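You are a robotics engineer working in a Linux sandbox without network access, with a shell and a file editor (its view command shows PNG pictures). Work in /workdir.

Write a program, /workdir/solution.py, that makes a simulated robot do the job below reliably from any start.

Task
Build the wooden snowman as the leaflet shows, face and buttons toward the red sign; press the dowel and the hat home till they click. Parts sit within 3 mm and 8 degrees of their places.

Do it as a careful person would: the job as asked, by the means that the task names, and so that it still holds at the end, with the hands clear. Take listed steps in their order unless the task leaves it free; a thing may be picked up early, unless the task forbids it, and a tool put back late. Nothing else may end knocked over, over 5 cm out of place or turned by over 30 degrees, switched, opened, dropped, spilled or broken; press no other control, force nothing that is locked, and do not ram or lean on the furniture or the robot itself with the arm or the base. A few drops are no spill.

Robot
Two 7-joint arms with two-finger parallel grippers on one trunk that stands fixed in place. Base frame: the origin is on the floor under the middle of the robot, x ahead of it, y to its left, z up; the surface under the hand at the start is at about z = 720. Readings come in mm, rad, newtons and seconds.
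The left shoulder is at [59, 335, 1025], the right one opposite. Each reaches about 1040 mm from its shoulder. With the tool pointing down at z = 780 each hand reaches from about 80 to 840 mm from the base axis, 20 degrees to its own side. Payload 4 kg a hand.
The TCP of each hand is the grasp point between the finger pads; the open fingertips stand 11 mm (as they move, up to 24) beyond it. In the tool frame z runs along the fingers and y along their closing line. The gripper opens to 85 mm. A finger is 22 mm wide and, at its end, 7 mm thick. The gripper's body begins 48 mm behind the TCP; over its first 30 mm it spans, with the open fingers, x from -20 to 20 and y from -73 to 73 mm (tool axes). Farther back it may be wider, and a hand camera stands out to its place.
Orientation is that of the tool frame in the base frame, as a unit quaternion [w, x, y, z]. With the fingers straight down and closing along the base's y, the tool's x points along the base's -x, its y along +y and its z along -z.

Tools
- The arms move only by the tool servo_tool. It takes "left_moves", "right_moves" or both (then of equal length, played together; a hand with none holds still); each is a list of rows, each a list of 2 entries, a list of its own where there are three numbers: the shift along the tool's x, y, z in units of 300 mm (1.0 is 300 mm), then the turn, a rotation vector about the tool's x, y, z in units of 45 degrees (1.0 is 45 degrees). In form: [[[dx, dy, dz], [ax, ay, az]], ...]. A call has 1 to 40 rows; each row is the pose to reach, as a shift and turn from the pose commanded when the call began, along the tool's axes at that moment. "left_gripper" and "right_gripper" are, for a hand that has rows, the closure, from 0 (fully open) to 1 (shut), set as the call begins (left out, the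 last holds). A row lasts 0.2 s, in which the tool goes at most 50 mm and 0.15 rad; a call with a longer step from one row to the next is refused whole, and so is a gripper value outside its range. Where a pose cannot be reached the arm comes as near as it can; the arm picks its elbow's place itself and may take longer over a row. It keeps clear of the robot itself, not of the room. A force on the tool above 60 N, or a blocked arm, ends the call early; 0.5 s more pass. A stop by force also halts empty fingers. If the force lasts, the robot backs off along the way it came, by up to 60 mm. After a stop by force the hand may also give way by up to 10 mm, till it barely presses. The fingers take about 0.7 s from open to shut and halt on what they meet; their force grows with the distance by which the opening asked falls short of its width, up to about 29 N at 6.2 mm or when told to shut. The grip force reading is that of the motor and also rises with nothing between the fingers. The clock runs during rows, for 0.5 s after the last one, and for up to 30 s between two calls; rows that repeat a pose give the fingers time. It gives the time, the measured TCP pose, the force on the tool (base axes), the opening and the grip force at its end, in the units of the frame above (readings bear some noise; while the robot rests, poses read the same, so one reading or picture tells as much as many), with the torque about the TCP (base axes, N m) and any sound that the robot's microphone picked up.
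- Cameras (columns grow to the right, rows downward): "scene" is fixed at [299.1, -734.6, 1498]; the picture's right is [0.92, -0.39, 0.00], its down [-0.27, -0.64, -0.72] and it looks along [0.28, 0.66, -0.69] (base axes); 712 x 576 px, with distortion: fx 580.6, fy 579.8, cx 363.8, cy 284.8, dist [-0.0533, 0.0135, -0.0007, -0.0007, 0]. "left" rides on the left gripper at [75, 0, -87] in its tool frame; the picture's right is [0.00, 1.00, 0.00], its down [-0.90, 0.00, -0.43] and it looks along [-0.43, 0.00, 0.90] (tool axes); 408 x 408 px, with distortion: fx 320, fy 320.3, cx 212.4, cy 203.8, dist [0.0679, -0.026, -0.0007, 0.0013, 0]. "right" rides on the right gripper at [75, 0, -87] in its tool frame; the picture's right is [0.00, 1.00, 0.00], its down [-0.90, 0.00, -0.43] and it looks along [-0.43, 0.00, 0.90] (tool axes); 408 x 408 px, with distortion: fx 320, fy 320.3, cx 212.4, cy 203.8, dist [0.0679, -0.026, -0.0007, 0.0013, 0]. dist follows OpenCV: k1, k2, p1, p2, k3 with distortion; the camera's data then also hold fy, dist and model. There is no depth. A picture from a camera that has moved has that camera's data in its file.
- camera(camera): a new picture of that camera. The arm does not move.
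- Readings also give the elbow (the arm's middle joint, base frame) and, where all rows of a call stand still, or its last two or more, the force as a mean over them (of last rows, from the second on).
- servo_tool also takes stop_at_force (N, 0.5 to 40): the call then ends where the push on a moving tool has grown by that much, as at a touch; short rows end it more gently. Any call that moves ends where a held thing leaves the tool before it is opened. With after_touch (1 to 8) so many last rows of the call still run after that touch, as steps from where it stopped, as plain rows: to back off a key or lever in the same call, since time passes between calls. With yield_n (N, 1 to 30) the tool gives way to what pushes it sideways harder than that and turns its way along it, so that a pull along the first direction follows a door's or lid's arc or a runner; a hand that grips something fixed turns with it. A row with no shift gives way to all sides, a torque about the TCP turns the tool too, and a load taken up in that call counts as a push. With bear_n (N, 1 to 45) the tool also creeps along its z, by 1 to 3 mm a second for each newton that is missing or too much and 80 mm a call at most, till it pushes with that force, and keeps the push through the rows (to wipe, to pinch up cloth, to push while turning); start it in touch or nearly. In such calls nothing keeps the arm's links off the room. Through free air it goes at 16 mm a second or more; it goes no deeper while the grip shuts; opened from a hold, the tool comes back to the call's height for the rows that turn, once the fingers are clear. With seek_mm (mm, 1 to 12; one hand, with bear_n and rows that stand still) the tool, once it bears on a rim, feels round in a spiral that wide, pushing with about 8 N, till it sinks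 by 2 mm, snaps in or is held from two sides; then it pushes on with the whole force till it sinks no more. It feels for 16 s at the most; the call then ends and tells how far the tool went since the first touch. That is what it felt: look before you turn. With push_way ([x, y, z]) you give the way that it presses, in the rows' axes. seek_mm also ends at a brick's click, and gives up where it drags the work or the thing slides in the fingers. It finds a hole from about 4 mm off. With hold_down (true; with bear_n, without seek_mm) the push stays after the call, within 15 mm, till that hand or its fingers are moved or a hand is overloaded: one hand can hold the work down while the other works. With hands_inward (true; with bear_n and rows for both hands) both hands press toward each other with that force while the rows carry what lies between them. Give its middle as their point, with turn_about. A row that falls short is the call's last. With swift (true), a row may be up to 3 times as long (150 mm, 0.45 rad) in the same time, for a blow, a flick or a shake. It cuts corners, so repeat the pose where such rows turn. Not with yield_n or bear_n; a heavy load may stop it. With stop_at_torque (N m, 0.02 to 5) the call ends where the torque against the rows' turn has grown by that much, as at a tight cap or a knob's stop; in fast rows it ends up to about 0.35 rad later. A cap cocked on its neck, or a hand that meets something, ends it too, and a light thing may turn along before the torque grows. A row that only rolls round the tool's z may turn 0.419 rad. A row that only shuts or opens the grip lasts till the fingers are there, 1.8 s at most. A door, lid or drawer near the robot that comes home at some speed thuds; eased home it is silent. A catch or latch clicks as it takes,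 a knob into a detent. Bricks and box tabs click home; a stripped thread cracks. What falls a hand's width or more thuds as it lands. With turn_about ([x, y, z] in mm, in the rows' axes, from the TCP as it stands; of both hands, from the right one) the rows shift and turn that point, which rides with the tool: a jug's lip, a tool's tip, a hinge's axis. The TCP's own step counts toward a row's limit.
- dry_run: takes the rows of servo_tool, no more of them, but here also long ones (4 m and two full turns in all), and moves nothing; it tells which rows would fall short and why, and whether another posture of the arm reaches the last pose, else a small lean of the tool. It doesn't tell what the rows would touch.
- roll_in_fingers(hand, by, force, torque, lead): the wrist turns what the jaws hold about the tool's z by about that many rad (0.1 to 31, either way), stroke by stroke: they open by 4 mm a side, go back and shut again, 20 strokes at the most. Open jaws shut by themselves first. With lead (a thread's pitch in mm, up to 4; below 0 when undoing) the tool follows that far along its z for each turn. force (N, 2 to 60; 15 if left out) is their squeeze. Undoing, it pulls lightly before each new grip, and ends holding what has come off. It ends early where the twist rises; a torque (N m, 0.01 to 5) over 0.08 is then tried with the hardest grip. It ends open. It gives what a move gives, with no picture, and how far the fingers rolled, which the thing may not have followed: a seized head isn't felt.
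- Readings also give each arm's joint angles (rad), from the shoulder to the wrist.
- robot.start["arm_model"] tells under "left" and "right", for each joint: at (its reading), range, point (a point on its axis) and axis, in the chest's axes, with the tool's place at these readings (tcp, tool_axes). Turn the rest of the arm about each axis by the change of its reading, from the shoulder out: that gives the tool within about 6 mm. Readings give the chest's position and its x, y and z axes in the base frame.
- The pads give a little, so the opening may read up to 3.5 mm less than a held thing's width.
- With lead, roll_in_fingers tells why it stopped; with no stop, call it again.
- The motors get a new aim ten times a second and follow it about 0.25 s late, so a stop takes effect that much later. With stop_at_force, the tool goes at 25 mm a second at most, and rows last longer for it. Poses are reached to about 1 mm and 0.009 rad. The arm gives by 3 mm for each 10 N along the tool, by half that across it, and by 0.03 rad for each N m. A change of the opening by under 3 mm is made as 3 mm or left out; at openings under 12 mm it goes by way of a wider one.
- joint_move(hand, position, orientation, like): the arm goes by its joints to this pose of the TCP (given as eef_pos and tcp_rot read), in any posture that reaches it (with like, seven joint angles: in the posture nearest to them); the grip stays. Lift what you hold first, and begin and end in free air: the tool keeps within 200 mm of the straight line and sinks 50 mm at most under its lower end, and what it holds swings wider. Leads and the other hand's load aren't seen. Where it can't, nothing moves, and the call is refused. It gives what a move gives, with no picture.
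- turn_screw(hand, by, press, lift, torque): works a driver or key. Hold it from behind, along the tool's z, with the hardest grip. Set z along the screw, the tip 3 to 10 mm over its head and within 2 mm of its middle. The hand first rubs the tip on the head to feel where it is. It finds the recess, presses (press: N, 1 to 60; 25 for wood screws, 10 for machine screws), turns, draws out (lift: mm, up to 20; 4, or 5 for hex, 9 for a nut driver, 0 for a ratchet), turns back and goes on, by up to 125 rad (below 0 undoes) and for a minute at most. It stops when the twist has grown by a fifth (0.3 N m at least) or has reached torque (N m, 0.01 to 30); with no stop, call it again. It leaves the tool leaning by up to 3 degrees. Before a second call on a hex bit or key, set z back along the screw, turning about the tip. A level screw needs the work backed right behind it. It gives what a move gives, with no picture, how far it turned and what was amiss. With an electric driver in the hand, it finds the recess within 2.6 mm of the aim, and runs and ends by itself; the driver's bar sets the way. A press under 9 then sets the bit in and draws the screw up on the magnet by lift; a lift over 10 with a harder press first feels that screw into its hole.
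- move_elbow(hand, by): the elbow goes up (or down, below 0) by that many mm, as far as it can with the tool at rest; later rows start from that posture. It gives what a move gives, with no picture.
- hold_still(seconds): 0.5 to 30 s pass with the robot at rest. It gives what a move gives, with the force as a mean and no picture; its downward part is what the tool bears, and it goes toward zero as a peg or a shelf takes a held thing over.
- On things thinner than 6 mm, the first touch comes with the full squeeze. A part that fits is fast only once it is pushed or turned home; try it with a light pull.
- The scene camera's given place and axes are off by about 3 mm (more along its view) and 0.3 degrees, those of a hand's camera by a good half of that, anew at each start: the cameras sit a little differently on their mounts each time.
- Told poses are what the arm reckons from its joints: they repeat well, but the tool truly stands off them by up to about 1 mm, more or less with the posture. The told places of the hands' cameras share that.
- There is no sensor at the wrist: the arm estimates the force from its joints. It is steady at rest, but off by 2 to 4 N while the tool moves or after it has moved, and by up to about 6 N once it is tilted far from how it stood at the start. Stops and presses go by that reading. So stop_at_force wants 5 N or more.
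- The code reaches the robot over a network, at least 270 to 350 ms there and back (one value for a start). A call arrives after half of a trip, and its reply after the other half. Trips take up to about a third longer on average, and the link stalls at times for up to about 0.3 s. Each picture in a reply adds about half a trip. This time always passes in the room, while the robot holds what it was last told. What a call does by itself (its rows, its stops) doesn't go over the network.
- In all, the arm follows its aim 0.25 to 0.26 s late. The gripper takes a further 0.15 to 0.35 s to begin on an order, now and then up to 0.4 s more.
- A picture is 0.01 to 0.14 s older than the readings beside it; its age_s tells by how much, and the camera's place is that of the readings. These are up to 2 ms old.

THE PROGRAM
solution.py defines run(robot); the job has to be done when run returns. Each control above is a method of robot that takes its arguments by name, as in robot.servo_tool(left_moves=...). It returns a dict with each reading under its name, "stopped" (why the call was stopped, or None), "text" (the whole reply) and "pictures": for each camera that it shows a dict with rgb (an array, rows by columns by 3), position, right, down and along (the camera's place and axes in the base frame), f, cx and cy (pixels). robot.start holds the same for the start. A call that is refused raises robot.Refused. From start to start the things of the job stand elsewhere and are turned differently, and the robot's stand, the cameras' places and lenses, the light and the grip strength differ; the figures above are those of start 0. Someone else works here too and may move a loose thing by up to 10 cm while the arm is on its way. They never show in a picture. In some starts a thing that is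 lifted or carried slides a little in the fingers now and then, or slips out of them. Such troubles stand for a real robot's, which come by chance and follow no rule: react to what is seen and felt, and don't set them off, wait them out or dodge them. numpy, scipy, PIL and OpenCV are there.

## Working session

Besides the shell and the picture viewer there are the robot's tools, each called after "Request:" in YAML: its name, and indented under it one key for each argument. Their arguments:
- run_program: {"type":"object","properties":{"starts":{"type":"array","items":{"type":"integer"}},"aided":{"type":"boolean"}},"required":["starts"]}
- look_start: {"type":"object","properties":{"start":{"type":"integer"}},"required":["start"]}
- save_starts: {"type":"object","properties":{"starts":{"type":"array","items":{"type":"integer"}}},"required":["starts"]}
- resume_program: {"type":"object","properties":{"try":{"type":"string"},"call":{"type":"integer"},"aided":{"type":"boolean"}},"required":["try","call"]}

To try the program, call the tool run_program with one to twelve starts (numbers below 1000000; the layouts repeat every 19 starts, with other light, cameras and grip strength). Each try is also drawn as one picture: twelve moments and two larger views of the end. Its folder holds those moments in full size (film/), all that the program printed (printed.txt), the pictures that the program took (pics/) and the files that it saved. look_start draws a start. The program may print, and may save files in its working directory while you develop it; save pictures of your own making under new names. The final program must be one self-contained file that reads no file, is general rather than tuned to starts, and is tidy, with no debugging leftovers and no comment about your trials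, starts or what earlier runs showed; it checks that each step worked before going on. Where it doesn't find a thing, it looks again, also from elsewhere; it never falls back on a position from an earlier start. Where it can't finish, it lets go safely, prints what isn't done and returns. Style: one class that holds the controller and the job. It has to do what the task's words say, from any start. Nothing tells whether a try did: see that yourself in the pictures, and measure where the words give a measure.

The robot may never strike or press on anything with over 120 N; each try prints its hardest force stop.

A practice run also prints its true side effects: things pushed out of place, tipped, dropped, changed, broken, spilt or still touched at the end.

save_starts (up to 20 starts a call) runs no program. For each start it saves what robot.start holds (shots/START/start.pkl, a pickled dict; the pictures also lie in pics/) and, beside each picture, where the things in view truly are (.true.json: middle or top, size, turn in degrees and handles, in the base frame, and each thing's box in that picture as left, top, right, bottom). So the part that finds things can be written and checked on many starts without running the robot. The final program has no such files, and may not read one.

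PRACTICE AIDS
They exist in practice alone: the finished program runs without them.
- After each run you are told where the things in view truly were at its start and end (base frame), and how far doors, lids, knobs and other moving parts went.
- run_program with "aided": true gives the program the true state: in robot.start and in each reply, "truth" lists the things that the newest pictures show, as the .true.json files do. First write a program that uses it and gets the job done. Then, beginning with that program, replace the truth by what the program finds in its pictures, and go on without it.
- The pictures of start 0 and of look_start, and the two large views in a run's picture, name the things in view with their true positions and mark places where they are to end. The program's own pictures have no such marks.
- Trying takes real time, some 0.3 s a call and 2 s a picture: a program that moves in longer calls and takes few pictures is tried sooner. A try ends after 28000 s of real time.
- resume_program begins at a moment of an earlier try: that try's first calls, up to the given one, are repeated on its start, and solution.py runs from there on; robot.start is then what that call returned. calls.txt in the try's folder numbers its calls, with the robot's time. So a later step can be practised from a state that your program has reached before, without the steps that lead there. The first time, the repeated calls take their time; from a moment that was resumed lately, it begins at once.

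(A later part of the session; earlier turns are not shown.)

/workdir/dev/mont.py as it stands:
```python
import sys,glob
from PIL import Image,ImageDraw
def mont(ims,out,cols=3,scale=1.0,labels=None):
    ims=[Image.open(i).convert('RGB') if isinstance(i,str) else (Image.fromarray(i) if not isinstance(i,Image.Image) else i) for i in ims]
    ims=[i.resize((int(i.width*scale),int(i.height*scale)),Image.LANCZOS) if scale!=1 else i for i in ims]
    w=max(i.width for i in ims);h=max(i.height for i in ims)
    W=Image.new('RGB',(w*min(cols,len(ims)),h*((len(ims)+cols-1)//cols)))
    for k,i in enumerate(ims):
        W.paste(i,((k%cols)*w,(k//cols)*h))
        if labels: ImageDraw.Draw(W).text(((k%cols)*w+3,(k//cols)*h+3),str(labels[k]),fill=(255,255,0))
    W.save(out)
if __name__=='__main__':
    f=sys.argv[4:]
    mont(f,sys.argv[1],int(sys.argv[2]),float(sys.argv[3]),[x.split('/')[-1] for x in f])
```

```bash
cd /workdir && sed -n 331,640p src/g_job.py; cat src/z_run.py
```

```text
        axes = along(place(frame), Z, way)[:3, :3]
        seen, share = max((fit(sides, moved(frame, axes[:, 0] * shift), [view], [3, 0, 2, 0, 1, 0], axes)
                           for shift in (0, -4, 4)), key=lambda entry: entry[1])
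        self.trace(host, seen, share, 0, [view], sides)
        if share < 0.5:
            raise RuntimeError(f'the {host} is not where it was')
        level = Z * (frame[2, 3] - seen[2, 3])
        self.where[host] = moved(seen, level)
        load.grip = inverse(self.tool(hand)) @ moved(self.tool(hand) @ load.grip, level)

    def plug(self, hand):
        """Plugs the held part into its socket and lets it go, while the other hand holds the snowman down."""
        load, other = self.held[hand], OTHER[hand]
        name = load.name
        full = self.depth(name, self.seat(name))

        def at(depth, up=0, aside=0):
            return self.seat(name) @ pose((up, aside, full - depth)) @ inverse(load.grip)

        def reached():
            return self.depth(name, self.tool(hand) @ load.grip)

        def advance(goal, limit):
            self.push(hand, goal, self.way_in(name), limit, place(load.grip @ pose(-Z * PARTS[name].half)))
            self.trace_push(name, -reached())
        if not self.is_mounted(name, self.tool(hand) @ load.grip):
            self.sight(hand)
            if not self.go(hand, at(-12)):
                raise RuntimeError(f'there is no free way to the snowman with the {name}')
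        with contextlib.suppress(LookupError):
            self.watch(hand)
        self.prodded.add(name)
        with contextlib.ExitStack() as helping:
            with contextlib.suppress(LookupError):
                helping.enter_context(self.pressing('crown', 10, [other], [at(reached()), at(full)]))
            for offset in ((0, 0), (0, 1.3), (0, -1.3), (1.1, 0), (-1.1, 0)):
                if reached() < 7.5 or not self.is_mounted(name, self.tool(hand) @ load.grip):
                    self.move(hand, at(-6, *offset), step=6)
                    advance(at(6.5, *offset), 4)
                if reached() >= 5:
                    advance(at(full + 1, *offset), 4)
                if reached() >= 7.5:
                    return self.let_go(hand)
            self.move(hand, at(-12), step=6)
        raise RuntimeError(f'the {name} does not go in')

    def pinch(self):
        """Presses the nose home by pinching it and the head, which leaves the loose stand where it is."""
        way = self.way_in('nose')
        back = place(self.where['head']) + way * PARTS['head'].radius
        span, now = ((back - place(frame)) @ way + PARTS['nose'].half
                     for frame in (self.seat('nose'), self.where['nose']))
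        middle = back - way * now / 2
        tilts = (72, 69) if self.built & set(TWIGS) else (85, 80, 90)
        choices = [(tool(middle - Z * (90 - tilt) / 8, bearing(way) + side * 90, tilt, roll) @ pose(-Z * 69),
                    abs(tilt - tilts[0]) + 20 * (roll == 0)) for side in (1, -1) for tilt in tilts for roll in (180, 0)]
        hand = self.nearest_to(middle, choices, FULL_OPENING, 5)
        self.park(OTHER[hand])
        start = self.aim[hand]
        self.move(hand, start @ pose(Z * 60), step=10)
        self.set_opening(hand, span - 5)
        self.trace_push('nose', self.opening(hand))
        if span - 3 < self.opening(hand) < span + 0.8:
            self.home.add('nose')
        self.set_opening(hand, FULL_OPENING)
        self.move(hand, start, step=12)
        self.where['nose'] = self.seat('nose')

    def press_twigs(self):
        """Presses both twigs home at once, each hand bearing the other one's push."""
        twigs, end = dict(zip(HANDS, TWIGS)), pose(Z * PARTS['left twig'].half)
        for hand, name in twigs.items():
            at = tool(place(self.where[name] @ end), bearing(self.way_in(name)), 90 - ARM_ELEVATION, 180)
            self.nearest_to(place(at), [(at @ pose(-Z * (fingertip(0) + 15)), 0)], 0, 5, [hand])

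        def advance(shifts):
            rows = [[[0, 0, shift / 300], [0, 0, 0]] for shift in shifts]
            self.note(self.robot.servo_tool(left_moves=rows, right_moves=rows))
            self.aim = {hand: self.tool(hand) for hand in HANDS}
        advance([5, 10, *range(12, 27), 26, 26])
        short = sum((place(self.seat(name) @ end) - place(self.tool(hand) @ pose(Z * fingertip(0)))) @ self.way_in(name)
                    for hand, name in twigs.items())
        self.trace_push('twigs', short)
        if -4.5 < short < 0.8:
            self.home.update(TWIGS)
        advance([*range(-1, -15, -2), -20, -35, -50, -50])

    def spin(self, hand, target):
        """Turns the held part on the dowel, as far toward the target as the arm can."""
        lift = Z * (0 if 'crown' in self.built else 1.5)
        start = moved(self.aim[hand], lift)
        frame = self.tool(hand) @ self.held[hand].grip
        angle = wrapped(bearing(target[:3, 0]) - bearing(frame[:3, 0]))
        path = [turned(start, Z * a, place(frame)) for a in np.linspace(0, angle, 2 + int(abs(angle) / 4))]
        while len(path) > 1 and followed(self.arms[hand], self.joints(hand), path) is None:
            path.pop()
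        self.servo(hand, path + [moved(path[-1], -lift)] * 2)

    def set_down(self, hand, targets):
        """Stands the held part on the board, at the handiest of some poses."""
        load = self.held[hand]
        if not self.go_to_best(hand, [(moved(at @ inverse(load.grip), Z * 25), 0) for at in targets], margin=0):
            raise LookupError('there is no free way to a free place on the board')
        target = moved(self.aim[hand] @ load.grip, -Z * 25)
        self.see_load(hand, self.picture(hand))
        self.push(hand, target @ inverse(load.grip), -Z, 3, step=6)

    def strokes(self, name):
        """Where the fingertips could start to push a part to freer room, along the pose's x; the best come first."""
        part, frame = PARTS[name], self.where[name]
        level = BOARD + 2 + 2 * PARTS['stand'].half * (underside(part, frame) > BOARD + 14)
        core = carried(frame, np.outer(np.linspace(-1, 1, 17), Z * part.half))
        strokes = []
        for way, aside in itertools.product(RING[::2], (0, 6, -6, 14, -14, 24, -24)):
            lane = along((*place(frame)[:2], level), Z, way) @ pose(Y * aside)
            ahead, beside, _ = carried(inverse(lane), core[2:-2]).T
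            met = ahead[abs(beside) < part.radius + 3]
            gain = (self.gaps(core + way * SWEEP, (name,)) - self.gaps(core, (name,))).mean()
            if len(met) and gain > 3:
                start = lane @ pose(X * (met.min() - part.radius - part.half / 4 - 16))
                distance = norm(place(start) + way * SWEEP - WITHIN_REACH)
                strokes.append((0.2 * distance + abs(aside) - gain + self.reluctance(start, 40), start))
        return [start for _, start in sorted(strokes, key=lambda stroke: stroke[0])]

    def sweep(self, name):
        """Pushes a loose part that no grip fits toward free room, with the tips of the shut fingers."""
        balls = gripper_balls(0)
        for start in [] if self.is_mounted(name, self.where[name]) else self.strokes(name):
            way = start[:3, 0]
            path = np.linspace(0, SWEEP + 15, 10)[:, None, None] * way
            choices = [(at @ pose(-Z * 25), tilt) for at, tilt in touches(place(start))
                       if (self.gaps(carried(at, balls[:, :3]) + path, (name,)) > balls[:, 3] + 1).all()
                       and (self.gaps(carried(at, balls[:, :3])) > balls[:, 3]).all()]
            with contextlib.suppress(LookupError):
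                hand = self.nearest_to(place(start), choices, 0, 3)
                self.tried.append(start)
                self.park(OTHER[hand])
                self.move(hand, self.aim[hand] @ pose(Z * 25), step=8)
                self.push(hand, moved(self.aim[hand], path[-1, 0]), way, 6, step=7)
                self.move(hand, moved(self.aim[hand], -way * 3) @ pose(-Z * 30), step=8)
                self.where[name] = moved(self.where[name], way * SWEEP / 2)
                return
        raise RuntimeError(f'no hand can get at the {name}')

    def carry(self, name):
        """Takes a part and brings it to its seat, or else to a place from which that is easier."""
        for other in [other for other in STEPS if other not in (name, *self.built) and other in self.where]:
            if distance_from(PARTS[other], self.where[other], place(self.where[name])) < PARTS[name].girth + 25:
                self.inspect(other)
        plan = self.plan(name)
        if plan.cost == np.inf:
            return self.sweep(name)
        hand, frame = plan.hand, self.where[name]
        self.trace_plan(name, plan)
        self.park(OTHER[hand])
        self.take(name, hand, plan.grip)
        if not self.is_mounted(name, plan.target):
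            self.move(hand, moved(self.aim[hand], self.way_out(name, frame)), step=10)
            self.set_down(hand, [plan.target])
        elif name in PLUGGED:
            if not self.is_mounted(name, frame):
                self.move(hand, moved(self.aim[hand], self.way_out(name, frame)), step=10)
            self.held[hand].grip = self.held[hand].grip @ inverse(plan.target) @ self.seat(name)
            return self.plug(hand)
        elif self.is_mounted(name, frame) and frame[2, 2] * plan.target[2, 2] > 0.9:
            self.home.discard('nose')
            self.spin(hand, plan.target)
        else:
            self.move(hand, moved(self.aim[hand], self.way_out(name, frame)), step=10)
            self.insert(hand, plan.target)
        self.let_go(hand)

    @contextlib.contextmanager
    def pressing(self, name, limit, hands=HANDS, others=()):
        """Presses on top of a part with the tips of the shut fingers, clear of these poses of the other hand.

        A part that is pressed for its own sake is also brought onto the stand's axis."""
        top = pose(Z * PARTS[name].half)
        end, home = place(self.where[name] @ top), place(self.seat(name) @ top)
        own, wide = gripper_balls(0), gripper_balls(25)
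        choices = []
        for at, tilt in touches(end):
            gap = min([50] + [(norm(carried(at, own[:, :3])[:, None] - carried(other, wide[:, :3]))
                               - own[:, 3:] - wide[:, 3]).min() for other in others])
            if gap > 12:
                choices.append((moved(at, Z * 12), tilt + 4 * max(0, 28 - gap)))
        hand = self.nearest_to(end, choices, 0, 3, hands)
        at = moved(self.aim[hand], -Z * 12)
        tip = place(inverse(at) @ pose(end))
        self.push(hand, moved(at, -Z * 1.5), -Z, 1.5, tip, step=4)
        shift = np.zeros(3) if others else home - end
        self.push(hand, moved(at, shift - Z * 3), -Z, limit, tip, stay=True)
        self.trace_push(name, place(self.tool(hand))[2] - place(at)[2] + 3)
        self.where[name] = moved(self.where[name], shift)
        try:
            yield
        finally:
            self.move(hand, self.slack[hand], step=8)
            self.move(hand, moved(self.aim[hand], Z * 25), step=8)

    def press(self, name):
        """Presses a part home."""
        with self.pressing(name, 48 if name in PRESSED and name not in self.home else 10):
            pass

    # ------------------------------------------------------------ the job

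    def amend(self, name):
        """Does the next thing that a part needs as it was last seen; tells whether it needed anything."""
        frame = self.where[name]
        offset = inverse(self.seat(name)) @ frame
        proud, aside, twist = place(offset)[2], norm(place(offset)[:2]), abs(turn_of(offset)[2])
        loose = not self.is_mounted(name, frame) or offset[2, 2] < 0 or name in TWIGS and (proud > 6 or twist > 20)
        if loose and name in self.prodded:
            self.prodded.remove(name)
            self.do_step(HOSTS[name])
        elif loose:
            self.home.discard(name)
            self.carry(name)
        elif name == 'nose' and (name not in self.home or proud > (3.5 if self.handled[-1] == name else 1.6)):
            self.pinch()
        elif name == TWIGS[-1] and not self.home.issuperset(TWIGS):
            self.press_twigs()
        elif name in PRESSED and name not in self.home or name == 'crown' and aside > 2:
            self.press(name)
        elif name in STACKED and name not in (*PRESSED, *self.built) and proud > 2:
            self.press(name)
        elif name in FACING and twist > LEEWAY[name] + 2 * self.under_head(name):
            self.carry(name)
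        else:
            return False
        self.handled.append(name)
        return True

    def free_hands(self):
        """Puts down whatever the hands hold."""
        for hand, load in self.held.items():
            if load and not self.is_mounted(load.name, self.tool(hand) @ load.grip):
                try:
                    self.set_down(hand, self.on_board(load.name, load.taken_at @ load.grip))
                except LookupError:
                    drop = underside(PARTS[load.name], self.tool(hand) @ load.grip) - TABLE
                    self.push(hand, moved(self.aim[hand], -Z * drop), -Z, 3, step=6)
            if load:
                self.let_go(hand)

    @contextlib.contextmanager
    def attempt(self, what):
        """Reports whatever goes wrong inside instead of passing it on."""
        try:
            yield
        except Exception as trouble:
            print(f'{what}: {trouble}')

    def do_step(self, name):
        """Works on one step of the leaflet until its part is seen to be right; tells whether it is."""
        self.tried.clear()
        for again in range(TRIES):
            with self.attempt(name):
                self.free_hands()
                if again:
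                    self.find_stand()
                self.locate(name)
                if not self.amend(name):
                    self.built.add(name)
                    return True
        return False

    def prepare(self):
        """Finds the things and gets to know the cameras; tells whether it could."""
        for _ in range(4):
            with self.attempt('first look'):
                self.where.clear()
                self.survey(['stand'])
                for hand in HANDS:
                    if hand not in self.calibrated:
                        self.calibrate(hand)
                return True
        return False

    def review(self, names):
        """Looks built parts over and rights them, till a round needs no handling; tells which stay wrong."""
        for _ in range(3):
            handled, wrong = len(self.handled), []
            for name in names:
                self.built -= {name} & set(PLUGGED)
                if not self.do_step(name):
                    wrong.append(name)
            if len(self.handled) == handled:
                break
        return wrong

    def follow_leaflet(self):
        """Takes the steps in their order, and tells which are not done."""
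        for number, name in enumerate(STEPS):
            if name == 'head':
                self.review(FACING[:-1])
            if not self.do_step(name):
                return STEPS[number:]
        return self.review((*FACING, 'crown', *PLUGGED))

    def build(self):
        """Does the job, clears the hands away and tells how it went."""
        undone = self.follow_leaflet() if self.prepare() else STEPS
        with self.attempt('letting go'):
            self.free_hands()
        for hand in HANDS:
            with self.attempt(f'{hand} hand'):
                self.park(hand)
        print('Not done: ' + ', '.join(undone) if undone else 'The snowman is built.')


def run(robot):
    SnowmanBuilder(robot).build()
```

```bash
cd /workdir && ls runs/062_start245 runs/062_start245/pics | head -150 | tr '\n' ' '; echo; cat runs/062_start245/printed.txt; cat dev/lib.py | head -120; cat dev/calls.py
```

```text
runs/062_start245: calls.txt film film.png pics printed.txt solution.py  runs/062_start245/pics: 000_left.json 000_left.png 000_right.json 000_right.png 000_scene.json 000_scene.png 004_left.json 004_left.png 008_right.json 008_right.png 010_right.json 010_right.png 013_left.json 013_left.png 016_left.json 016_left.png 018_left.json 018_left.png 021_left.json 021_left.png 023_left.json 023_left.png 027_right.json 027_right.png 030_right.json 030_right.png 033_right.json 033_right.png 035_right.json 035_right.png 038_right.json 038_right.png 040_right.json 040_right.png 044_right.json 044_right.png 054_right.json 054_right.png 086_right.json 086_right.png 088_right.json 088_right.png 092_right.json 092_right.png 114_right.json 114_right.png 117_right.json 117_right.png 121_right.json 121_right.png 123_right.json 123_right.png 127_right.json 127_right.png 131_right.json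 131_right.png 141_right.json 141_right.png 165_right.json 165_right.png 167_right.json 167_right.png 170_right.json 170_right.png 173_right.json 173_right.png 175_right.json 175_right.png 177_right.json 177_right.png 180_left.json 180_left.png 183_right.json 183_right.png 185_right.json 185_right.png 187_left.json 187_left.png 190_right.json 190_right.png 192_right.json 192_right.png 194_right.json 194_right.png 197_right.json 197_right.png 201_right.json 201_right.png 209_right.json 209_right.png 227_right.json 227_right.png 231_right.json 231_right.png 233_right.json 233_right.png 235_left.json 235_left.png 237_left.json 237_left.png 242_left.json 242_left.png 252_left.json 252_left.png 262_left.json 262_left.png 271_right.json 271_right.png 273_right.json 273_right.png 275_right.json 275_right.png 279_right.json 279_right.png 281_right.json 281_right.png 283_right.json 283_right.png 285_right.json 285_right.png 288_left.json 288_left.png 290_left.json 290_left.png 293_left.json 293_left.png 297_right.json 297_right.png 307_right.json 307_right.png 309_right.json 309_right.png 311_right.json 311_right.png 313_left.json 313_left.png 316_right.json 316_right.png 318_right.json 318_right.png 320_left.json 
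head: the head slipped out of the fingers
nose: the nose slipped out of the fingers
nose: the nose slipped out of the fingers
nose: the nose slipped out of the fingers
nose: the nose does not go in
nose: the nose slipped out of the fingers
nose: cannot see how the nose sits in the fingers
nose: the nose slipped out of the fingers
nose: there is no free way to the snowman with the nose
Not done: nose, left twig, right twig
import pickle,glob,sys,time,json
for _f in sorted(glob.glob('/workdir/src/[a-d]_*.py')): exec(compile(open(_f).read(),_f,'exec'))
sys.path.insert(0,'/workdir/dev')
from mont import mont
np.set_printoptions(suppress=True,linewidth=200,precision=2)
def campose(p): return pose(p['position'],Rotation.from_matrix(np.column_stack([p['right'],p['down'],p['along']])).as_matrix())
def tl(r,h): return campose(r['pictures'][h])@inverse(MOUNT) if h+'_eef_pos' not in r else pose(r[h+'_eef_pos'],Rotation.from_quat(r[h+'_tcp_rot'],scalar_first=True).as_matrix())
def oldviews(run):
    return {t:make_view(r['pictures'][c],c,tl(r,c),MOUNT,r.get(c+'_gripper_width',85),np.ones(3)) for t,c,r in pickle.load(open(glob.glob(f'/workdir/runs/{run}*')[0]+'/log.pkl','rb')) if c!='scene'}
def overlay(view,items,size=380,zoom=None,showfree=False):
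    """items: (part,frame)"""
    P=[project(view,carried(T,outline(p,T,view)[0])) for p,T in items]
    A=np.concatenate(P); H,W=view.free.shape; A=A[(A>0).all(1)&(A<W).all(1)]
    if not len(A): A=np.array([[0,0],[W,H]])
    c=(A.min(0)+A.max(0))/2; z=zoom or size/(np.ptp(A,axis=0).max()+24)
    M=np.array([[z,0,size/2-z*c[0]],[0,z,size/2-z*c[1]]])
    src=view.image*(1 if not showfree else (0.6+0.4*view.free[...,None]))
    im=cv2.warpAffine(np.clip(src,0,255).astype(np.uint8),M,(size,size),flags=cv2.INTER_CUBIC)
    for p in P:
        for u in p@M[:,:2].T+M[:,2]: cv2.circle(im,tuple(int(x) for x in (u*16).round()),14,(0,255,0),-1,cv2.LINE_AA,4)
    return im
def rundir(run):
    run=str(run)
    if '/' in run: return run
    r,_,st=run.partition(':')
    if r=='-': r=sorted(glob.glob('/workdir/runs/*'))[-1].split('/')[-1][:3]
    return sorted(glob.glob(f'/workdir/runs/{int(r):03d}_start{st or "*"}'))[0]
def load(run): return pickle.load(open(rundir(run)+'/log.pkl','rb'))
def mkview(e,mount=None):
    g=balance(e['pic']['rgb'],e['gains'])
    return make_view(e['pic'],e['hand'],e['tool'],e['mount'] if mount is None else mount,e['opening'],g)
def u8(a): return np.clip(a,0,255).astype(np.uint8)
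NAMES={'large ball':'large ball','buttoned ball':'buttoned ball','felt scarf':'scarf','snowman head':'head','hat brim':'brim','carrot nose':'nose','long dowel':'dowel','hat crown':'crown','log stand':'stand'}
def truth_poses(truth):
    out={}
    for t in truth:
        c=np.array(t['centre'],float); n=NAMES.get(t['name'])
        if t['name']=='twig arm': n='left twig' if t['yaw']>0 else 'right twig'
        if n is None: continue
        T=pose(c)@turn(Z*(t['yaw']-90))
        if t['tilt']>170: T=T@turn(X*180)
        if n in('nose','left twig','right twig'): T=along(c,heading(t['yaw']),Z)
        if n=='stand': T[2,3]-=7; out['sign']=T@SIGN_AT
        if n=='brim': T[2,3]+=.5
        if n=='scarf': T=T@pose((4.5,2.5,0))
        out[n]=T
    return out
RUNS=['8:0']+[f'9:{k}' for k in (2,3,5,7,8,9,11,12,15,16,17)]
def alltruth(L):
    o={}
    for e in L: o={**truth_poses(e['truth']),**o}
    return o
def builder(run, step='end'):
    exec(''.join(open(f).read() for f in sorted(glob.glob('/workdir/src/[e-y]_*.py'))), globals())
    n,blob=pickle.load(open(rundir(run)+'/states.pkl','rb'))[step]
    b=SnowmanBuilder.__new__(SnowmanBuilder); vars(b).update(pickle.loads(blob)); [vars(p).setdefault("wide_from",-p.half) for p,_ in b.rests.values()]; b.trace=lambda *a,**k:None; b.built=set(b.built); vars(b).setdefault('tried',[]); vars(b).setdefault('home',vars(b).get('snapped'))
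    return b
def at_call(run, n, step='end'):
    """an offline builder as it stood after call n (things as at the last picture before it)"""
    b=builder(run, step)
    for k,name,kw,aim,fn,r in pickle.load(open(rundir(run)+'/calls.pkl','rb')):
        if k<=n: b.readings.update(r)
    e=[e for e in load(run) if e['n']<=n][-1]
    b.where=dict(e['where']); b.built=set(e['built']); b.held={h:l and Record(**l) for h,l in e['held'].items()}
    b.aim={h:b.tool(h) for h in HANDS}
    b.trace_push=b.trace_plan=b.trace
    return b
def fake(b, verbose=True):
    """lets an offline builder move by the model's kinematics"""
    def put(hand, T, j):
        b.aim[hand]=T; b.readings[hand+'_eef_pos']=place(T); b.readings[hand+'_tcp_rot']=np.roll(Rotation.from_matrix(T[:3,:3]).as_quat(),1); b.readings[hand+'_joint angles']=j
    def servo(hand, path, opening=None, **k):
        j=followed(b.arms[hand], b.joints(hand), path)
        if verbose: print('   servo',hand,len(path),opening,place(path[-1]).round(), 'FAIL' if j is None else f'clear {b.clearance(hand,j,opening).min():.1f}')
        if j is None: return False
        put(hand,path[-1],j[-1])
        if opening is not None: b.readings[hand+'_gripper_width']=opening
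        return True
    def swing(hand,goal,posture):
        if verbose: print('   swing',hand,place(goal).round())
        put(hand,goal,posture); return True
    b.servo=servo; b.swing_over=swing; b.prodded=getattr(b,'prodded',set()); b.trace_push=b.trace_plan=b.trace
    return b
# calls.py run first last hand
exec(open('/workdir/dev/lib.py').read())
C=pickle.load(open(rundir(sys.argv[1])+'/calls.pkl','rb')); lo,hi=int(sys.argv[2]),int(sys.argv[3])
for n,name,k,aim,fn,r in C:
    if lo<=n<=hi and name!='camera':
        h='left' if 'left_moves' in k or k.get('hand')=='left' else 'right'
        T=tl(r|{'pictures':{}},h)
        print(n,fn[:8],h[0],k.get(h+'_moves'),f"{r['clock']:.0f}",'at',place(T).round(1),'rot',turn_of(T@inverse(aim[h])).round(1),'prevaim-at',(place(aim[h])-place(T)).round(1),'F',np.array(r[h+'_ft_force']),'w',r[h+'_gripper_width'],r[h+'_finger_force'])
```

View /workdir/runs/062_start245/film.png

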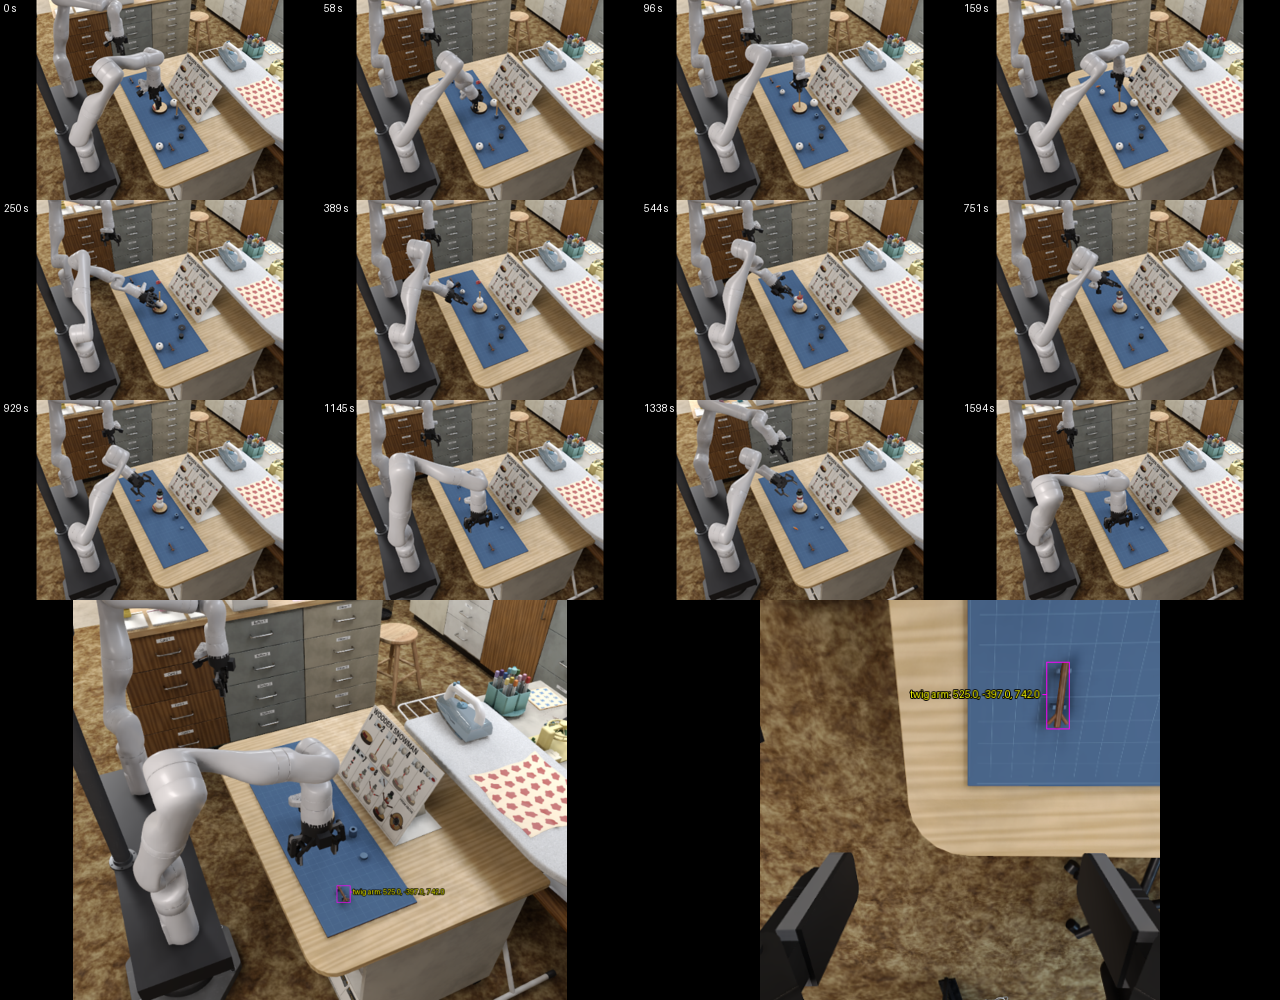

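```bash
cd /workdir && wc -l runs/062_start245/calls.txt && sed -n '1,5p' runs/062_start245/calls.txt | cut -c1-200; grep -n -i "left the tool\|heard\|stop" runs/062_start245/calls.txt | cut -c1-220 | head -40; cat dev/x2.py dev/hook.py dev/build.sh
```

```text
786 runs/062_start245/calls.txt
1 5.3 s servo_tool
2 7.1 s servo_tool
3 7.4 s camera
4 13.5 s servo_tool
5 15.1 s servo_tool
TRIES = 7
def run(robot):
    b = make(robot)
    try:
        b.build()
    finally:
        b.dump()


# ================= DEV HOOK =================
import pickle, time, traceback, sys
np.set_printoptions(suppress=True, linewidth=200, precision=2)
class Spy:
    def __init__(s, robot):
        s._r = robot; s.start = robot.start; s.Refused = robot.Refused; s.n = 0; s.truth = robot.start.get('truth'); s.pic = None; s.calls = []
    def __getattr__(s, name):
        f = getattr(s._r, name)
        def g(**k):
            s.n += 1
            try: r = f(**k)
            except s.Refused as e:
                print('   REFUSED', name, str(e)[:200]); raise
            if 'truth' in r and name == 'camera': s.truth = r['truth']
            if name == 'camera': s.pic = r['pictures'][k['camera']]
            else:
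                extra = [l for l in r['text'].split('\n') if 'short' in l or not l.startswith(('left', 'right', 'chest', 'clock', 'stopped', 'truth'))]
                if extra or r['stopped']: BUILDER[0].say('   CALL', name, r['stopped'], [e[:200] for e in extra])
            s.calls.append((s.n, name, {a: (len(b) if a.endswith('moves') else b) for a, b in k.items()}, BUILDER[0].aim.copy(), sys._getframe(3).f_code.co_name, {a: b for a, b in r.items() if a not in ('pictures', 'text', 'truth')}))
            return r
        return g
TRUE={'large ball':'large ball','buttoned ball':'buttoned ball','scarf':'felt scarf','head':'snowman head','brim':'hat brim','nose':'carrot nose','dowel':'long dowel','crown':'hat crown','stand':'log stand','left twig':'twig arm','right twig':'twig arm'}
class Dev(SnowmanBuilder):
    def __init__(s, robot):
        s.log = []; s.tag = ''; s.out = open('trace.txt', 'w'); s.states = {}
        super().__init__(robot)
    def say(s, *a):
        print(f"[{s.robot.n} {s.readings['clock']:.0f}s]", *a, file=s.out, flush=True)
    def picture(s, hand):
        v = super().picture(hand)
        f = sys._getframe(1); tag = s.tag or (f.f_back if f.f_code.co_name == 'look' else f).f_code.co_name
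        s.log.append(dict(tag=tag, n=s.robot.n, hand=hand, pic=s.robot.pic, tool=v.tool, mount=s.mount[hand], opening=s.opening(hand), gains=s.gains[hand], truth=s.robot.truth, where=dict(s.where), built=list(s.built), held={h: l and dict(vars(l)) for h, l in s.held.items()}, joints=s.joints(hand), fits=[]))
        v.log = s.log[-1]
        return v
    def true(s, name):
        return [t for t in (s.robot.truth or []) if name in t['name']]
    def trace(s, name, frame, share, lead, views, model=None):
        views[-1].log['fits'].append((name, frame, share, vars(model) if model else None))
        T = sorted(s.true(TRUE[name]), key=lambda t: norm(np.array(t['centre']) - place(frame)))
        tr = ''
        if T:
            t = T[0]; c = np.array(t['centre'], float) - (Z * 7 if name == 'stand' else 0)
            yaw = bearing(frame[:3, 2]) if name in PLUGGED else bearing(frame[:3, 0]) + 90
            tr = f"err {(place(frame) - c).round(1)} yaw {wrapped(yaw - t['yaw']):.1f} truetilt {t['tilt']}"
        s.say(sys._getframe(1).f_code.co_name, name, views[-1].hand[0], len(views), place(frame).round(1), f"az {bearing(frame[:3, 0]):.1f} tilt {math.degrees(math.acos(np.clip(frame[2, 2], -1, 1))):.1f} share {share:.2f} lead {lead:.1f}", tr)
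    def trace_push(s, name, short):
        s.say('  pushed', name, f'short {short:.1f} clicks {len(s.home)}')
    def trace_plan(s, name, p):
        d = lambda T: f"az {bearing(T[:3, 2]):.0f} tilt {math.degrees(math.acos(np.clip(-T[2, 2], -1, 1))):.0f} camaz {bearing(T[:3, 0]):.0f}"
        s.say('PLAN', name, p.hand, f'cost {p.cost:.0f}', 'pick', d(s.where[name] @ inverse(p.grip)), 'put', d(p.target @ inverse(p.grip)), place(p.target).round(), f'yaw {bearing(p.target[:3, 0]):.0f}', 'grip', place(p.grip).round(1))
    def do_step(s, name):
        s.states[name + "'" * sum(k.rstrip("'") == name for k in s.states)] = (s.robot.n, pickle.dumps({k: v for k, v in vars(s).items() if k not in ('robot', 'log', 'out', 'states', 'tag')}))
        s.say('=== STEP', name)
        ok = super().do_step(name)
        s.say('=== DONE' if ok else '=== FAILED', name)
        s.dump()
        return ok
    @contextlib.contextmanager
    def attempt(s, what):
        with super().attempt(what):
            try: yield
            except RuntimeError: raise
            except LookupError as e:
                if type(e) is not LookupError: s.say('>> BUG', traceback.format_exc())
                else: s.say('   at', [f.name for f in traceback.extract_tb(e.__traceback__)][1:])
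                raise
            except Exception:
                s.say('>> BUG', traceback.format_exc()); raise
    def dump(s):
        s.states['end'] = (s.robot.n, pickle.dumps({k: v for k, v in vars(s).items() if k not in ('robot', 'log', 'out', 'states', 'tag')}))
        pickle.dump(s.log, open('log.pkl', 'wb')); pickle.dump(s.robot.calls, open('calls.pkl', 'wb')); pickle.dump(s.states, open('states.pkl', 'wb'))
_print = print
def print(*a, **k):
    _print(*a, **k)
    if 'file' not in k and BUILDER: BUILDER[0].say('>>', *a)
BUILDER = []
def make(robot, state=None):
    if state is None: b = Dev(Spy(robot))
    else:
        import base64
        b = Dev.__new__(Dev); b.robot = Spy(robot); b.log = []; b.tag = ''; b.out = open('trace.txt', 'w'); b.states = {}
        vars(b).update(pickle.loads(base64.b64decode(state)))
        b.built = set(b.built); vars(b).setdefault('home', vars(b).get('snapped')); vars(b).setdefault('tried', []); vars(b).setdefault('prodded', set()); vars(b).__setitem__('handled', b.handled if isinstance(vars(b).get('handled'), list) else ['x']); [vars(p).setdefault('wide_from', -p.half) for p, _ in b.rests.values()]
    BUILDER[:] = [b]
    return b
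#!/bin/bash
# build.sh            -> final program ; build.sh X.py -> dev program
cd /workdir
if [ -z "$1" ]; then cat src/*.py | grep -v "^ *self\.trace" > solution.py; else cat $(ls src/*.py | grep -v z_run) dev/hook.py "$@" > solution.py; fi
python -c "import ast;ast.parse(open('solution.py').read())" && wc -l solution.py
```

```bash
cd /workdir && cat dev/mont.py; ls runs/062_start245/pics/*.png | awk -F/ '{print $NF}' | awk -F_ '$1>440' | tr '\n' ' '; echo; sed -n '470,790p' runs/062_start245/calls.txt | awk '{printf "%s:%s%s ", $1,$2,substr($4,1,1)}' | cut -c1-4000
```

```text
import sys,glob
from PIL import Image,ImageDraw
def mont(ims,out,cols=3,scale=1.0,labels=None):
    ims=[Image.open(i).convert('RGB') if isinstance(i,str) else (Image.fromarray(i) if not isinstance(i,Image.Image) else i) for i in ims]
    ims=[i.resize((int(i.width*scale),int(i.height*scale)),Image.LANCZOS) if scale!=1 else i for i in ims]
    w=max(i.width for i in ims);h=max(i.height for i in ims)
    W=Image.new('RGB',(w*min(cols,len(ims)),h*((len(ims)+cols-1)//cols)))
    for k,i in enumerate(ims):
        W.paste(i,((k%cols)*w,(k//cols)*h))
        if labels: ImageDraw.Draw(W).text(((k%cols)*w+3,(k//cols)*h+3),str(labels[k]),fill=(255,255,0))
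    W.save(out)
if __name__=='__main__':
    f=sys.argv[4:]
    mont(f,sys.argv[1],int(sys.argv[2]),float(sys.argv[3]),[x.split('/')[-1] for x in f])
456_right.png 458_right.png 461_right.png 465_left.png 467_left.png 472_right.png 479_right.png 490_right.png 492_left.png 495_left.png 499_right.png 508_right.png 510_right.png 512_right.png 515_right.png 517_left.png 519_right.png 521_right.png 523_left.png 525_left.png 527_left.png 531_right.png 541_right.png 543_right.png 545_right.png 547_left.png 550_right.png 552_right.png 554_left.png 556_left.png 558_left.png 562_right.png 571_right.png 575_right.png 577_right.png 579_right.png 581_left.png 584_right.png 586_right.png 588_left.png 590_left.png 592_left.png 597_left.png 604_left.png 614_right.png 617_left.png 622_left.png 627_right.png 635_right.png 638_left.png 691_right.png 696_right.png 698_right.png 700_right.png 704_right.png 707_left.png 710_right.png 712_right.png 714_left.png 716_right.png 718_right.png 721_right.png 724_right.png 726_right.png 728_right.png 730_right.png 735_right.png 742_right.png 745_left.png 747_right.png 761_right.png 763_right.png 765_right.png 768_right.png 775_right.png 778_left.png 783_right.png 785_right.png 787_right.png 789_left.png 792_right.png 794_right.png 797_left.png 799_left.png 801_left.png 804_right.png 806_right.png 808_right.png 810_left.png 812_left.png 816_left.png 825_left.png 
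470:952.0c 471:954.6s 472:954.9c 473:959.4s 474:961.5s 475:967.0s 476:967.3c 477:969.2s 478:970.5s 479:971.7s 480:973.5s 481:975.1s 482:977.2s 483:979.5s 484:981.5s 485:981.8c 486:983.5s 487:983.8c 488:986.4s 489:986.7c 490:989.9s 491:990.1c 492:996.5s 493:998.9s 494:999.3c 495:1002.3s 496:1002.6c 497:1005.6s 498:1005.9c 499:1013.2s 500:1013.6c 501:1016.2s 502:1016.5c 503:1020.9s 504:1023.1s 505:1026.6s 506:1026.9c 507:1028.9s 508:1030.1s 509:1031.4s 510:1033.2s 511:1034.9s 512:1041.4s 513:1043.0s 514:1043.3c 515:1045.9s 516:1048.0s 517:1050.0s 518:1050.4c 519:1052.0s 520:1052.3c 521:1054.4s 522:1054.7c 523:1057.7s 524:1058.0c 525:1063.3s 526:1064.7s 527:1065.1c 528:1068.0s 529:1068.3c 530:1071.3s 531:1071.6c 532:1079.6s 533:1079.9c 534:1082.7s 535:1083.0c 536:1087.3s 537:1089.4s 538:1093.4s 539:1093.8c 540:1095.8s 541:1097.1s 542:1098.3s 543:1100.1s 544:1101.7s 545:1105.8s 546:1106.1c 547:1107.5s 548:1108.7s 549:1110.0s 550:1111.2s 551:1112.4s 552:1114.2s 553:1116.1s 554:1121.4s 555:1124.3s 556:1124.6c 557:1127.0s 558:1129.3s 559:1129.6c 560:1133.0s 561:1136.7j 562:1138.3s 563:1140.4s 564:1140.7c 565:1144.8s 566:1147.0s 567:1151.5s 568:1151.8c 569:1153.8s 570:1155.1s 571:1156.3s 572:1158.1s 573:1159.8s 574:1166.6s 575:1170.4s 576:1170.8c 577:1174.9s 578:1179.0s 579:1179.3c 580:1181.2s 581:1183.5s 582:1189.4s 583:1190.6s 584:1191.9s 585:1193.1s 586:1194.3s 587:1195.6s 588:1196.8s 589:1198.0s 590:1199.2s 591:1200.6s 592:1202.1s 593:1203.4s 594:1204.7s 595:1205.9s 596:1207.2s 597:1208.4s 598:1209.7s 599:1211.1s 600:1212.4s 601:1213.6s 602:1214.9s 603:1216.1s 604:1217.3s 605:1218.5s 606:1220.0s 607:1221.2s 608:1222.4s 609:1223.6s 610:1224.9s 611:1226.1s 612:1227.3s 613:1228.7s 614:1230.0s 615:1231.3s 616:1232.5s 617:1233.8s 618:1235.0s 619:1236.2s 620:1237.6s 621:1238.8s 622:1240.1s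 623:1241.3s 624:1242.5s 625:1243.8s 626:1245.1s 627:1246.7s 628:1248.2s 629:1250.1s 630:1258.4s 631:1258.7c 632:1260.4s 633:1262.5s 634:1269.5s 635:1269.8c 636:1271.5s 637:1271.9c 638:1276.9s 639:1277.2c 640:1281.5s 641:1287.5s 642:1292.6s 643:1292.9c 644:1295.5s 645:1299.0s 646:1299.4c 647:1304.6s 648:1306.0s 649:1306.3c 650:1309.3s 651:1309.7c 652:1312.6s 653:1313.0c 654:1320.4s 655:1320.7c 656:1323.4s 657:1323.8c 658:1330.7s 659:1332.3s 660:1332.7c 661:1337.8s 662:1338.1c 663:1344.7s 664:1345.0c 665:1347.3s 666:1347.6c 667:1350.3s 668:1350.6c 669:1354.8s 670:1356.6s 671:1362.5s 672:1365.7s 673:1366.0c 674:1368.0s 675:1369.2s 676:1370.5s 677:1372.1s 678:1373.8s 679:1378.6s 680:1378.9c 681:1383.0s 682:1386.8s 683:1387.1c 684:1395.7s 685:1396.1c 686:1397.5s 687:1398.8s 688:1400.1s 689:1401.3s 690:1402.5s 691:1404.2s 692:1406.0s 693:1408.1s 694:1413.2s 695:1415.9s 696:1420.2j 697:1422.5s 698:1422.8c 699:1425.4s 700:1425.7c 701:1428.4s 702:1428.7c 703:1431.7s 704:1434.3s 705:1434.7c 706:1436.7s 707:1437.9s 708:1439.2s 709:1440.8s 710:1442.4s 711:1449.2s 712:1449.6c 713:1454.0s 714:1457.9s 715:1458.2c 716:1459.3s 717:1461.1s 718:1463.3s 719:1465.4s 720:1465.7c 721:1467.2s 722:1467.5c 723:1470.5s 724:1470.8c 725:1476.0s 726:1476.3c 727:1481.7s 728:1483.7s 729:1484.0c 730:1487.0s 731:1487.3c 732:1490.2s 733:1490.6c 734:1497.3s 735:1497.6c 736:1500.3s 737:1500.7c 738:1506.6s 739:1508.8s 740:1509.2c 741:1512.9s 742:1513.2c 743:1517.2s 744:1517.5c 745:1519.1s 746:1519.4c 747:1522.0s 748:1522.4c 749:1527.4s 750:1529.5s 751:1532.3s 752:1532.6c 753:1534.6s 754:1535.8s 755:1537.1s 756:1538.3s 757:1540.3s 758:1542.0s 759:1547.2s 760:1551.2s 761:1551.7c 762:1559.6s 763:1560.8s 764:1562.0s 765:1563.2s 766:1564.5s 767:1565.7s 768:1566.9s 769:1568.2s 770:1569.4s 771:1570.7s 772:1571.8s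 773:1573.1s 774:1574.3s 775:1575.6s 776:1576.8s 777:1578.0s 778:1579.3s 779:1580.5s 780:1581.8s 781:1583.0s 782:1584.3s 783:1585.6s 784:1587.2s 785:1589.2s 786:1593.8s 
```

```bash
cd /workdir/runs/062_start245/pics && python /workdir/dev/mont.py /workdir/v/a.png 6 0.6 499_right.png 508_right.png 531_right.png 541_right.png 562_right.png 571_right.png 597_left.png 604_left.png 614_right.png 617_left.png 622_left.png 627_right.png 635_right.png 638_left.png 691_right.png 696_right.png 735_right.png 742_right.png 745_left.png 747_right.png 775_right.png 778_left.png 816_left.png 825_left.png
```

```text
(no output)
```

View /workdir/v/a.png

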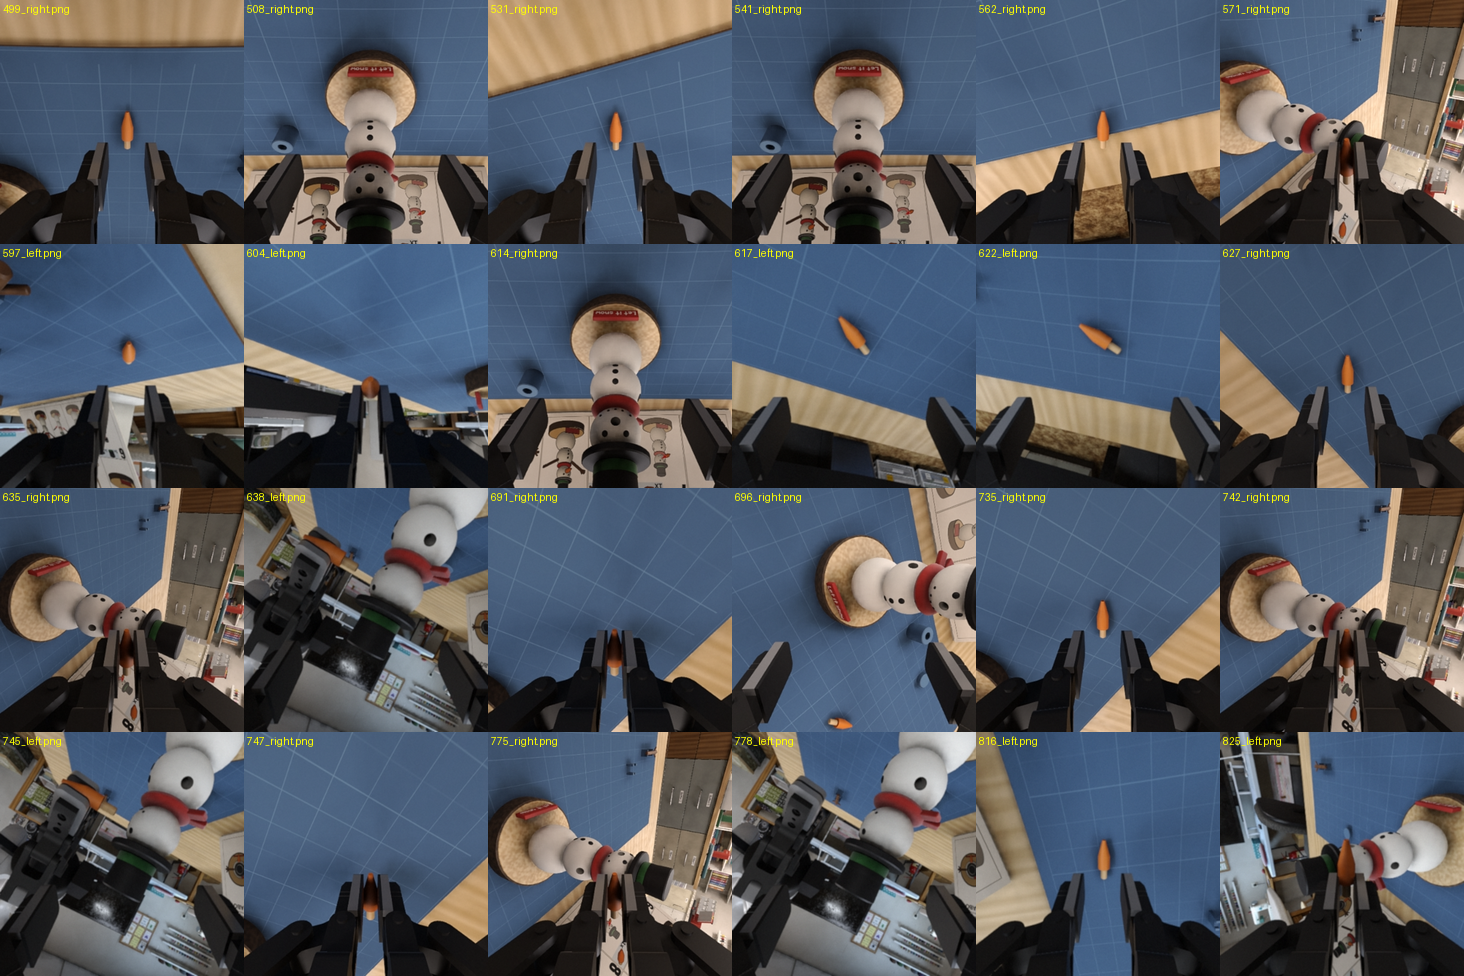

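```bash
cd /workdir && sed -i 's/^TRIES = 7/TRIES = 10/' dev/x2.py && dev/build.sh dev/x2.py; cd runs/062_start239; cat printed.txt | head -3; ls pics/*.png | awk -F/ '{print $NF}' | head -60 | tr '\n' ' '
```

```text
2115 solution.py
large ball: cannot make out how the large ball lies
large ball: cannot make out how the large ball lies
large ball: cannot make out how the large ball lies
000_left.png 000_right.png 000_scene.png 005_left.png 010_right.png 012_right.png 015_left.png 018_left.png 020_left.png 023_left.png 025_left.png 029_right.png 032_right.png 035_right.png 037_right.png 040_right.png 042_right.png 046_right.png 057_right.png 086_right.png 089_right.png 091_right.png 119_right.png 122_right.png 124_right.png 126_left.png 129_right.png 131_right.png 133_left.png 137_right.png 139_right.png 141_left.png 144_right.png 147_right.png 150_right.png 152_right.png 154_right.png 156_left.png 160_right.png 162_right.png 164_left.png 167_right.png 169_right.png 171_right.png 174_right.png 176_right.png 178_right.png 180_left.png 184_right.png 188_right.png 190_left.png 193_right.png 195_right.png 198_right.png 200_right.png 202_right.png 205_right.png 207_left.png 210_right.png 212_right.png 
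```

Request:
run_program:
  starts: [245]
  aided: true

```text
start 245: the program ran to its end; ended at 1616 s after 745 calls; force stops 0; side effects: none; picture: runs/063_start245/film.png
truly, at the start (base frame, mm): large ball middle [702.0, -72.0, 749.0], turned -114.0 degrees; buttoned ball middle [462.0, -367.0, 745.0], turned 74.0 degrees; felt scarf middle [697.0, 199.0, 730.0], turned 97.0 degrees; snowman head middle [543.0, 133.0, 742.0], turned 84.0 degrees; hat brim middle [655.0, -285.0, 737.0], turned -90.0 degrees; carrot nose middle [535.0, 205.0, 742.0], turned 180.0 degrees; twig arm middle [515.0, 297.0, 742.0], turned 90.0 degrees; twig arm middle [525.0, -397.0, 742.0], turned -90.0 degrees; long dowel middle [665.0, -185.0, 804.0], turned -180.0 degrees; hat crown middle [617.0, -349.0, 739.0], turned -146.0 degrees; log stand middle [595.0, -65.0, 743.0], turned -90.0 degrees; snowman project board middle [575.0, -65.0, 738.0], turned -90.0 degrees
truly, at the end (base frame, mm): large ball middle [594.0, -65.0, 769.0], turned 5.0 degrees; buttoned ball middle [595.0, -65.0, 811.0], turned -90.0 degrees; felt scarf middle [600.0, -63.0, 834.0], turned -90.0 degrees; snowman head middle [595.0, -65.0, 854.0], turned -90.0 degrees; hat brim middle [595.0, -65.0, 872.0], turned -59.0 degrees; carrot nose middle [568.0, -65.0, 854.0], turned 179.0 degrees; twig arm middle [595.0, -28.0, 828.0], turned 90.0 degrees; twig arm middle [595.0, -102.0, 828.0], turned -90.0 degrees; hat crown middle [595.0, -64.0, 888.0], turned -59.0 degrees
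   REFUSED joint_move it found no way there; nothing moved
right twig: the right twig slipped out of the fingers
The snowman is built.
```

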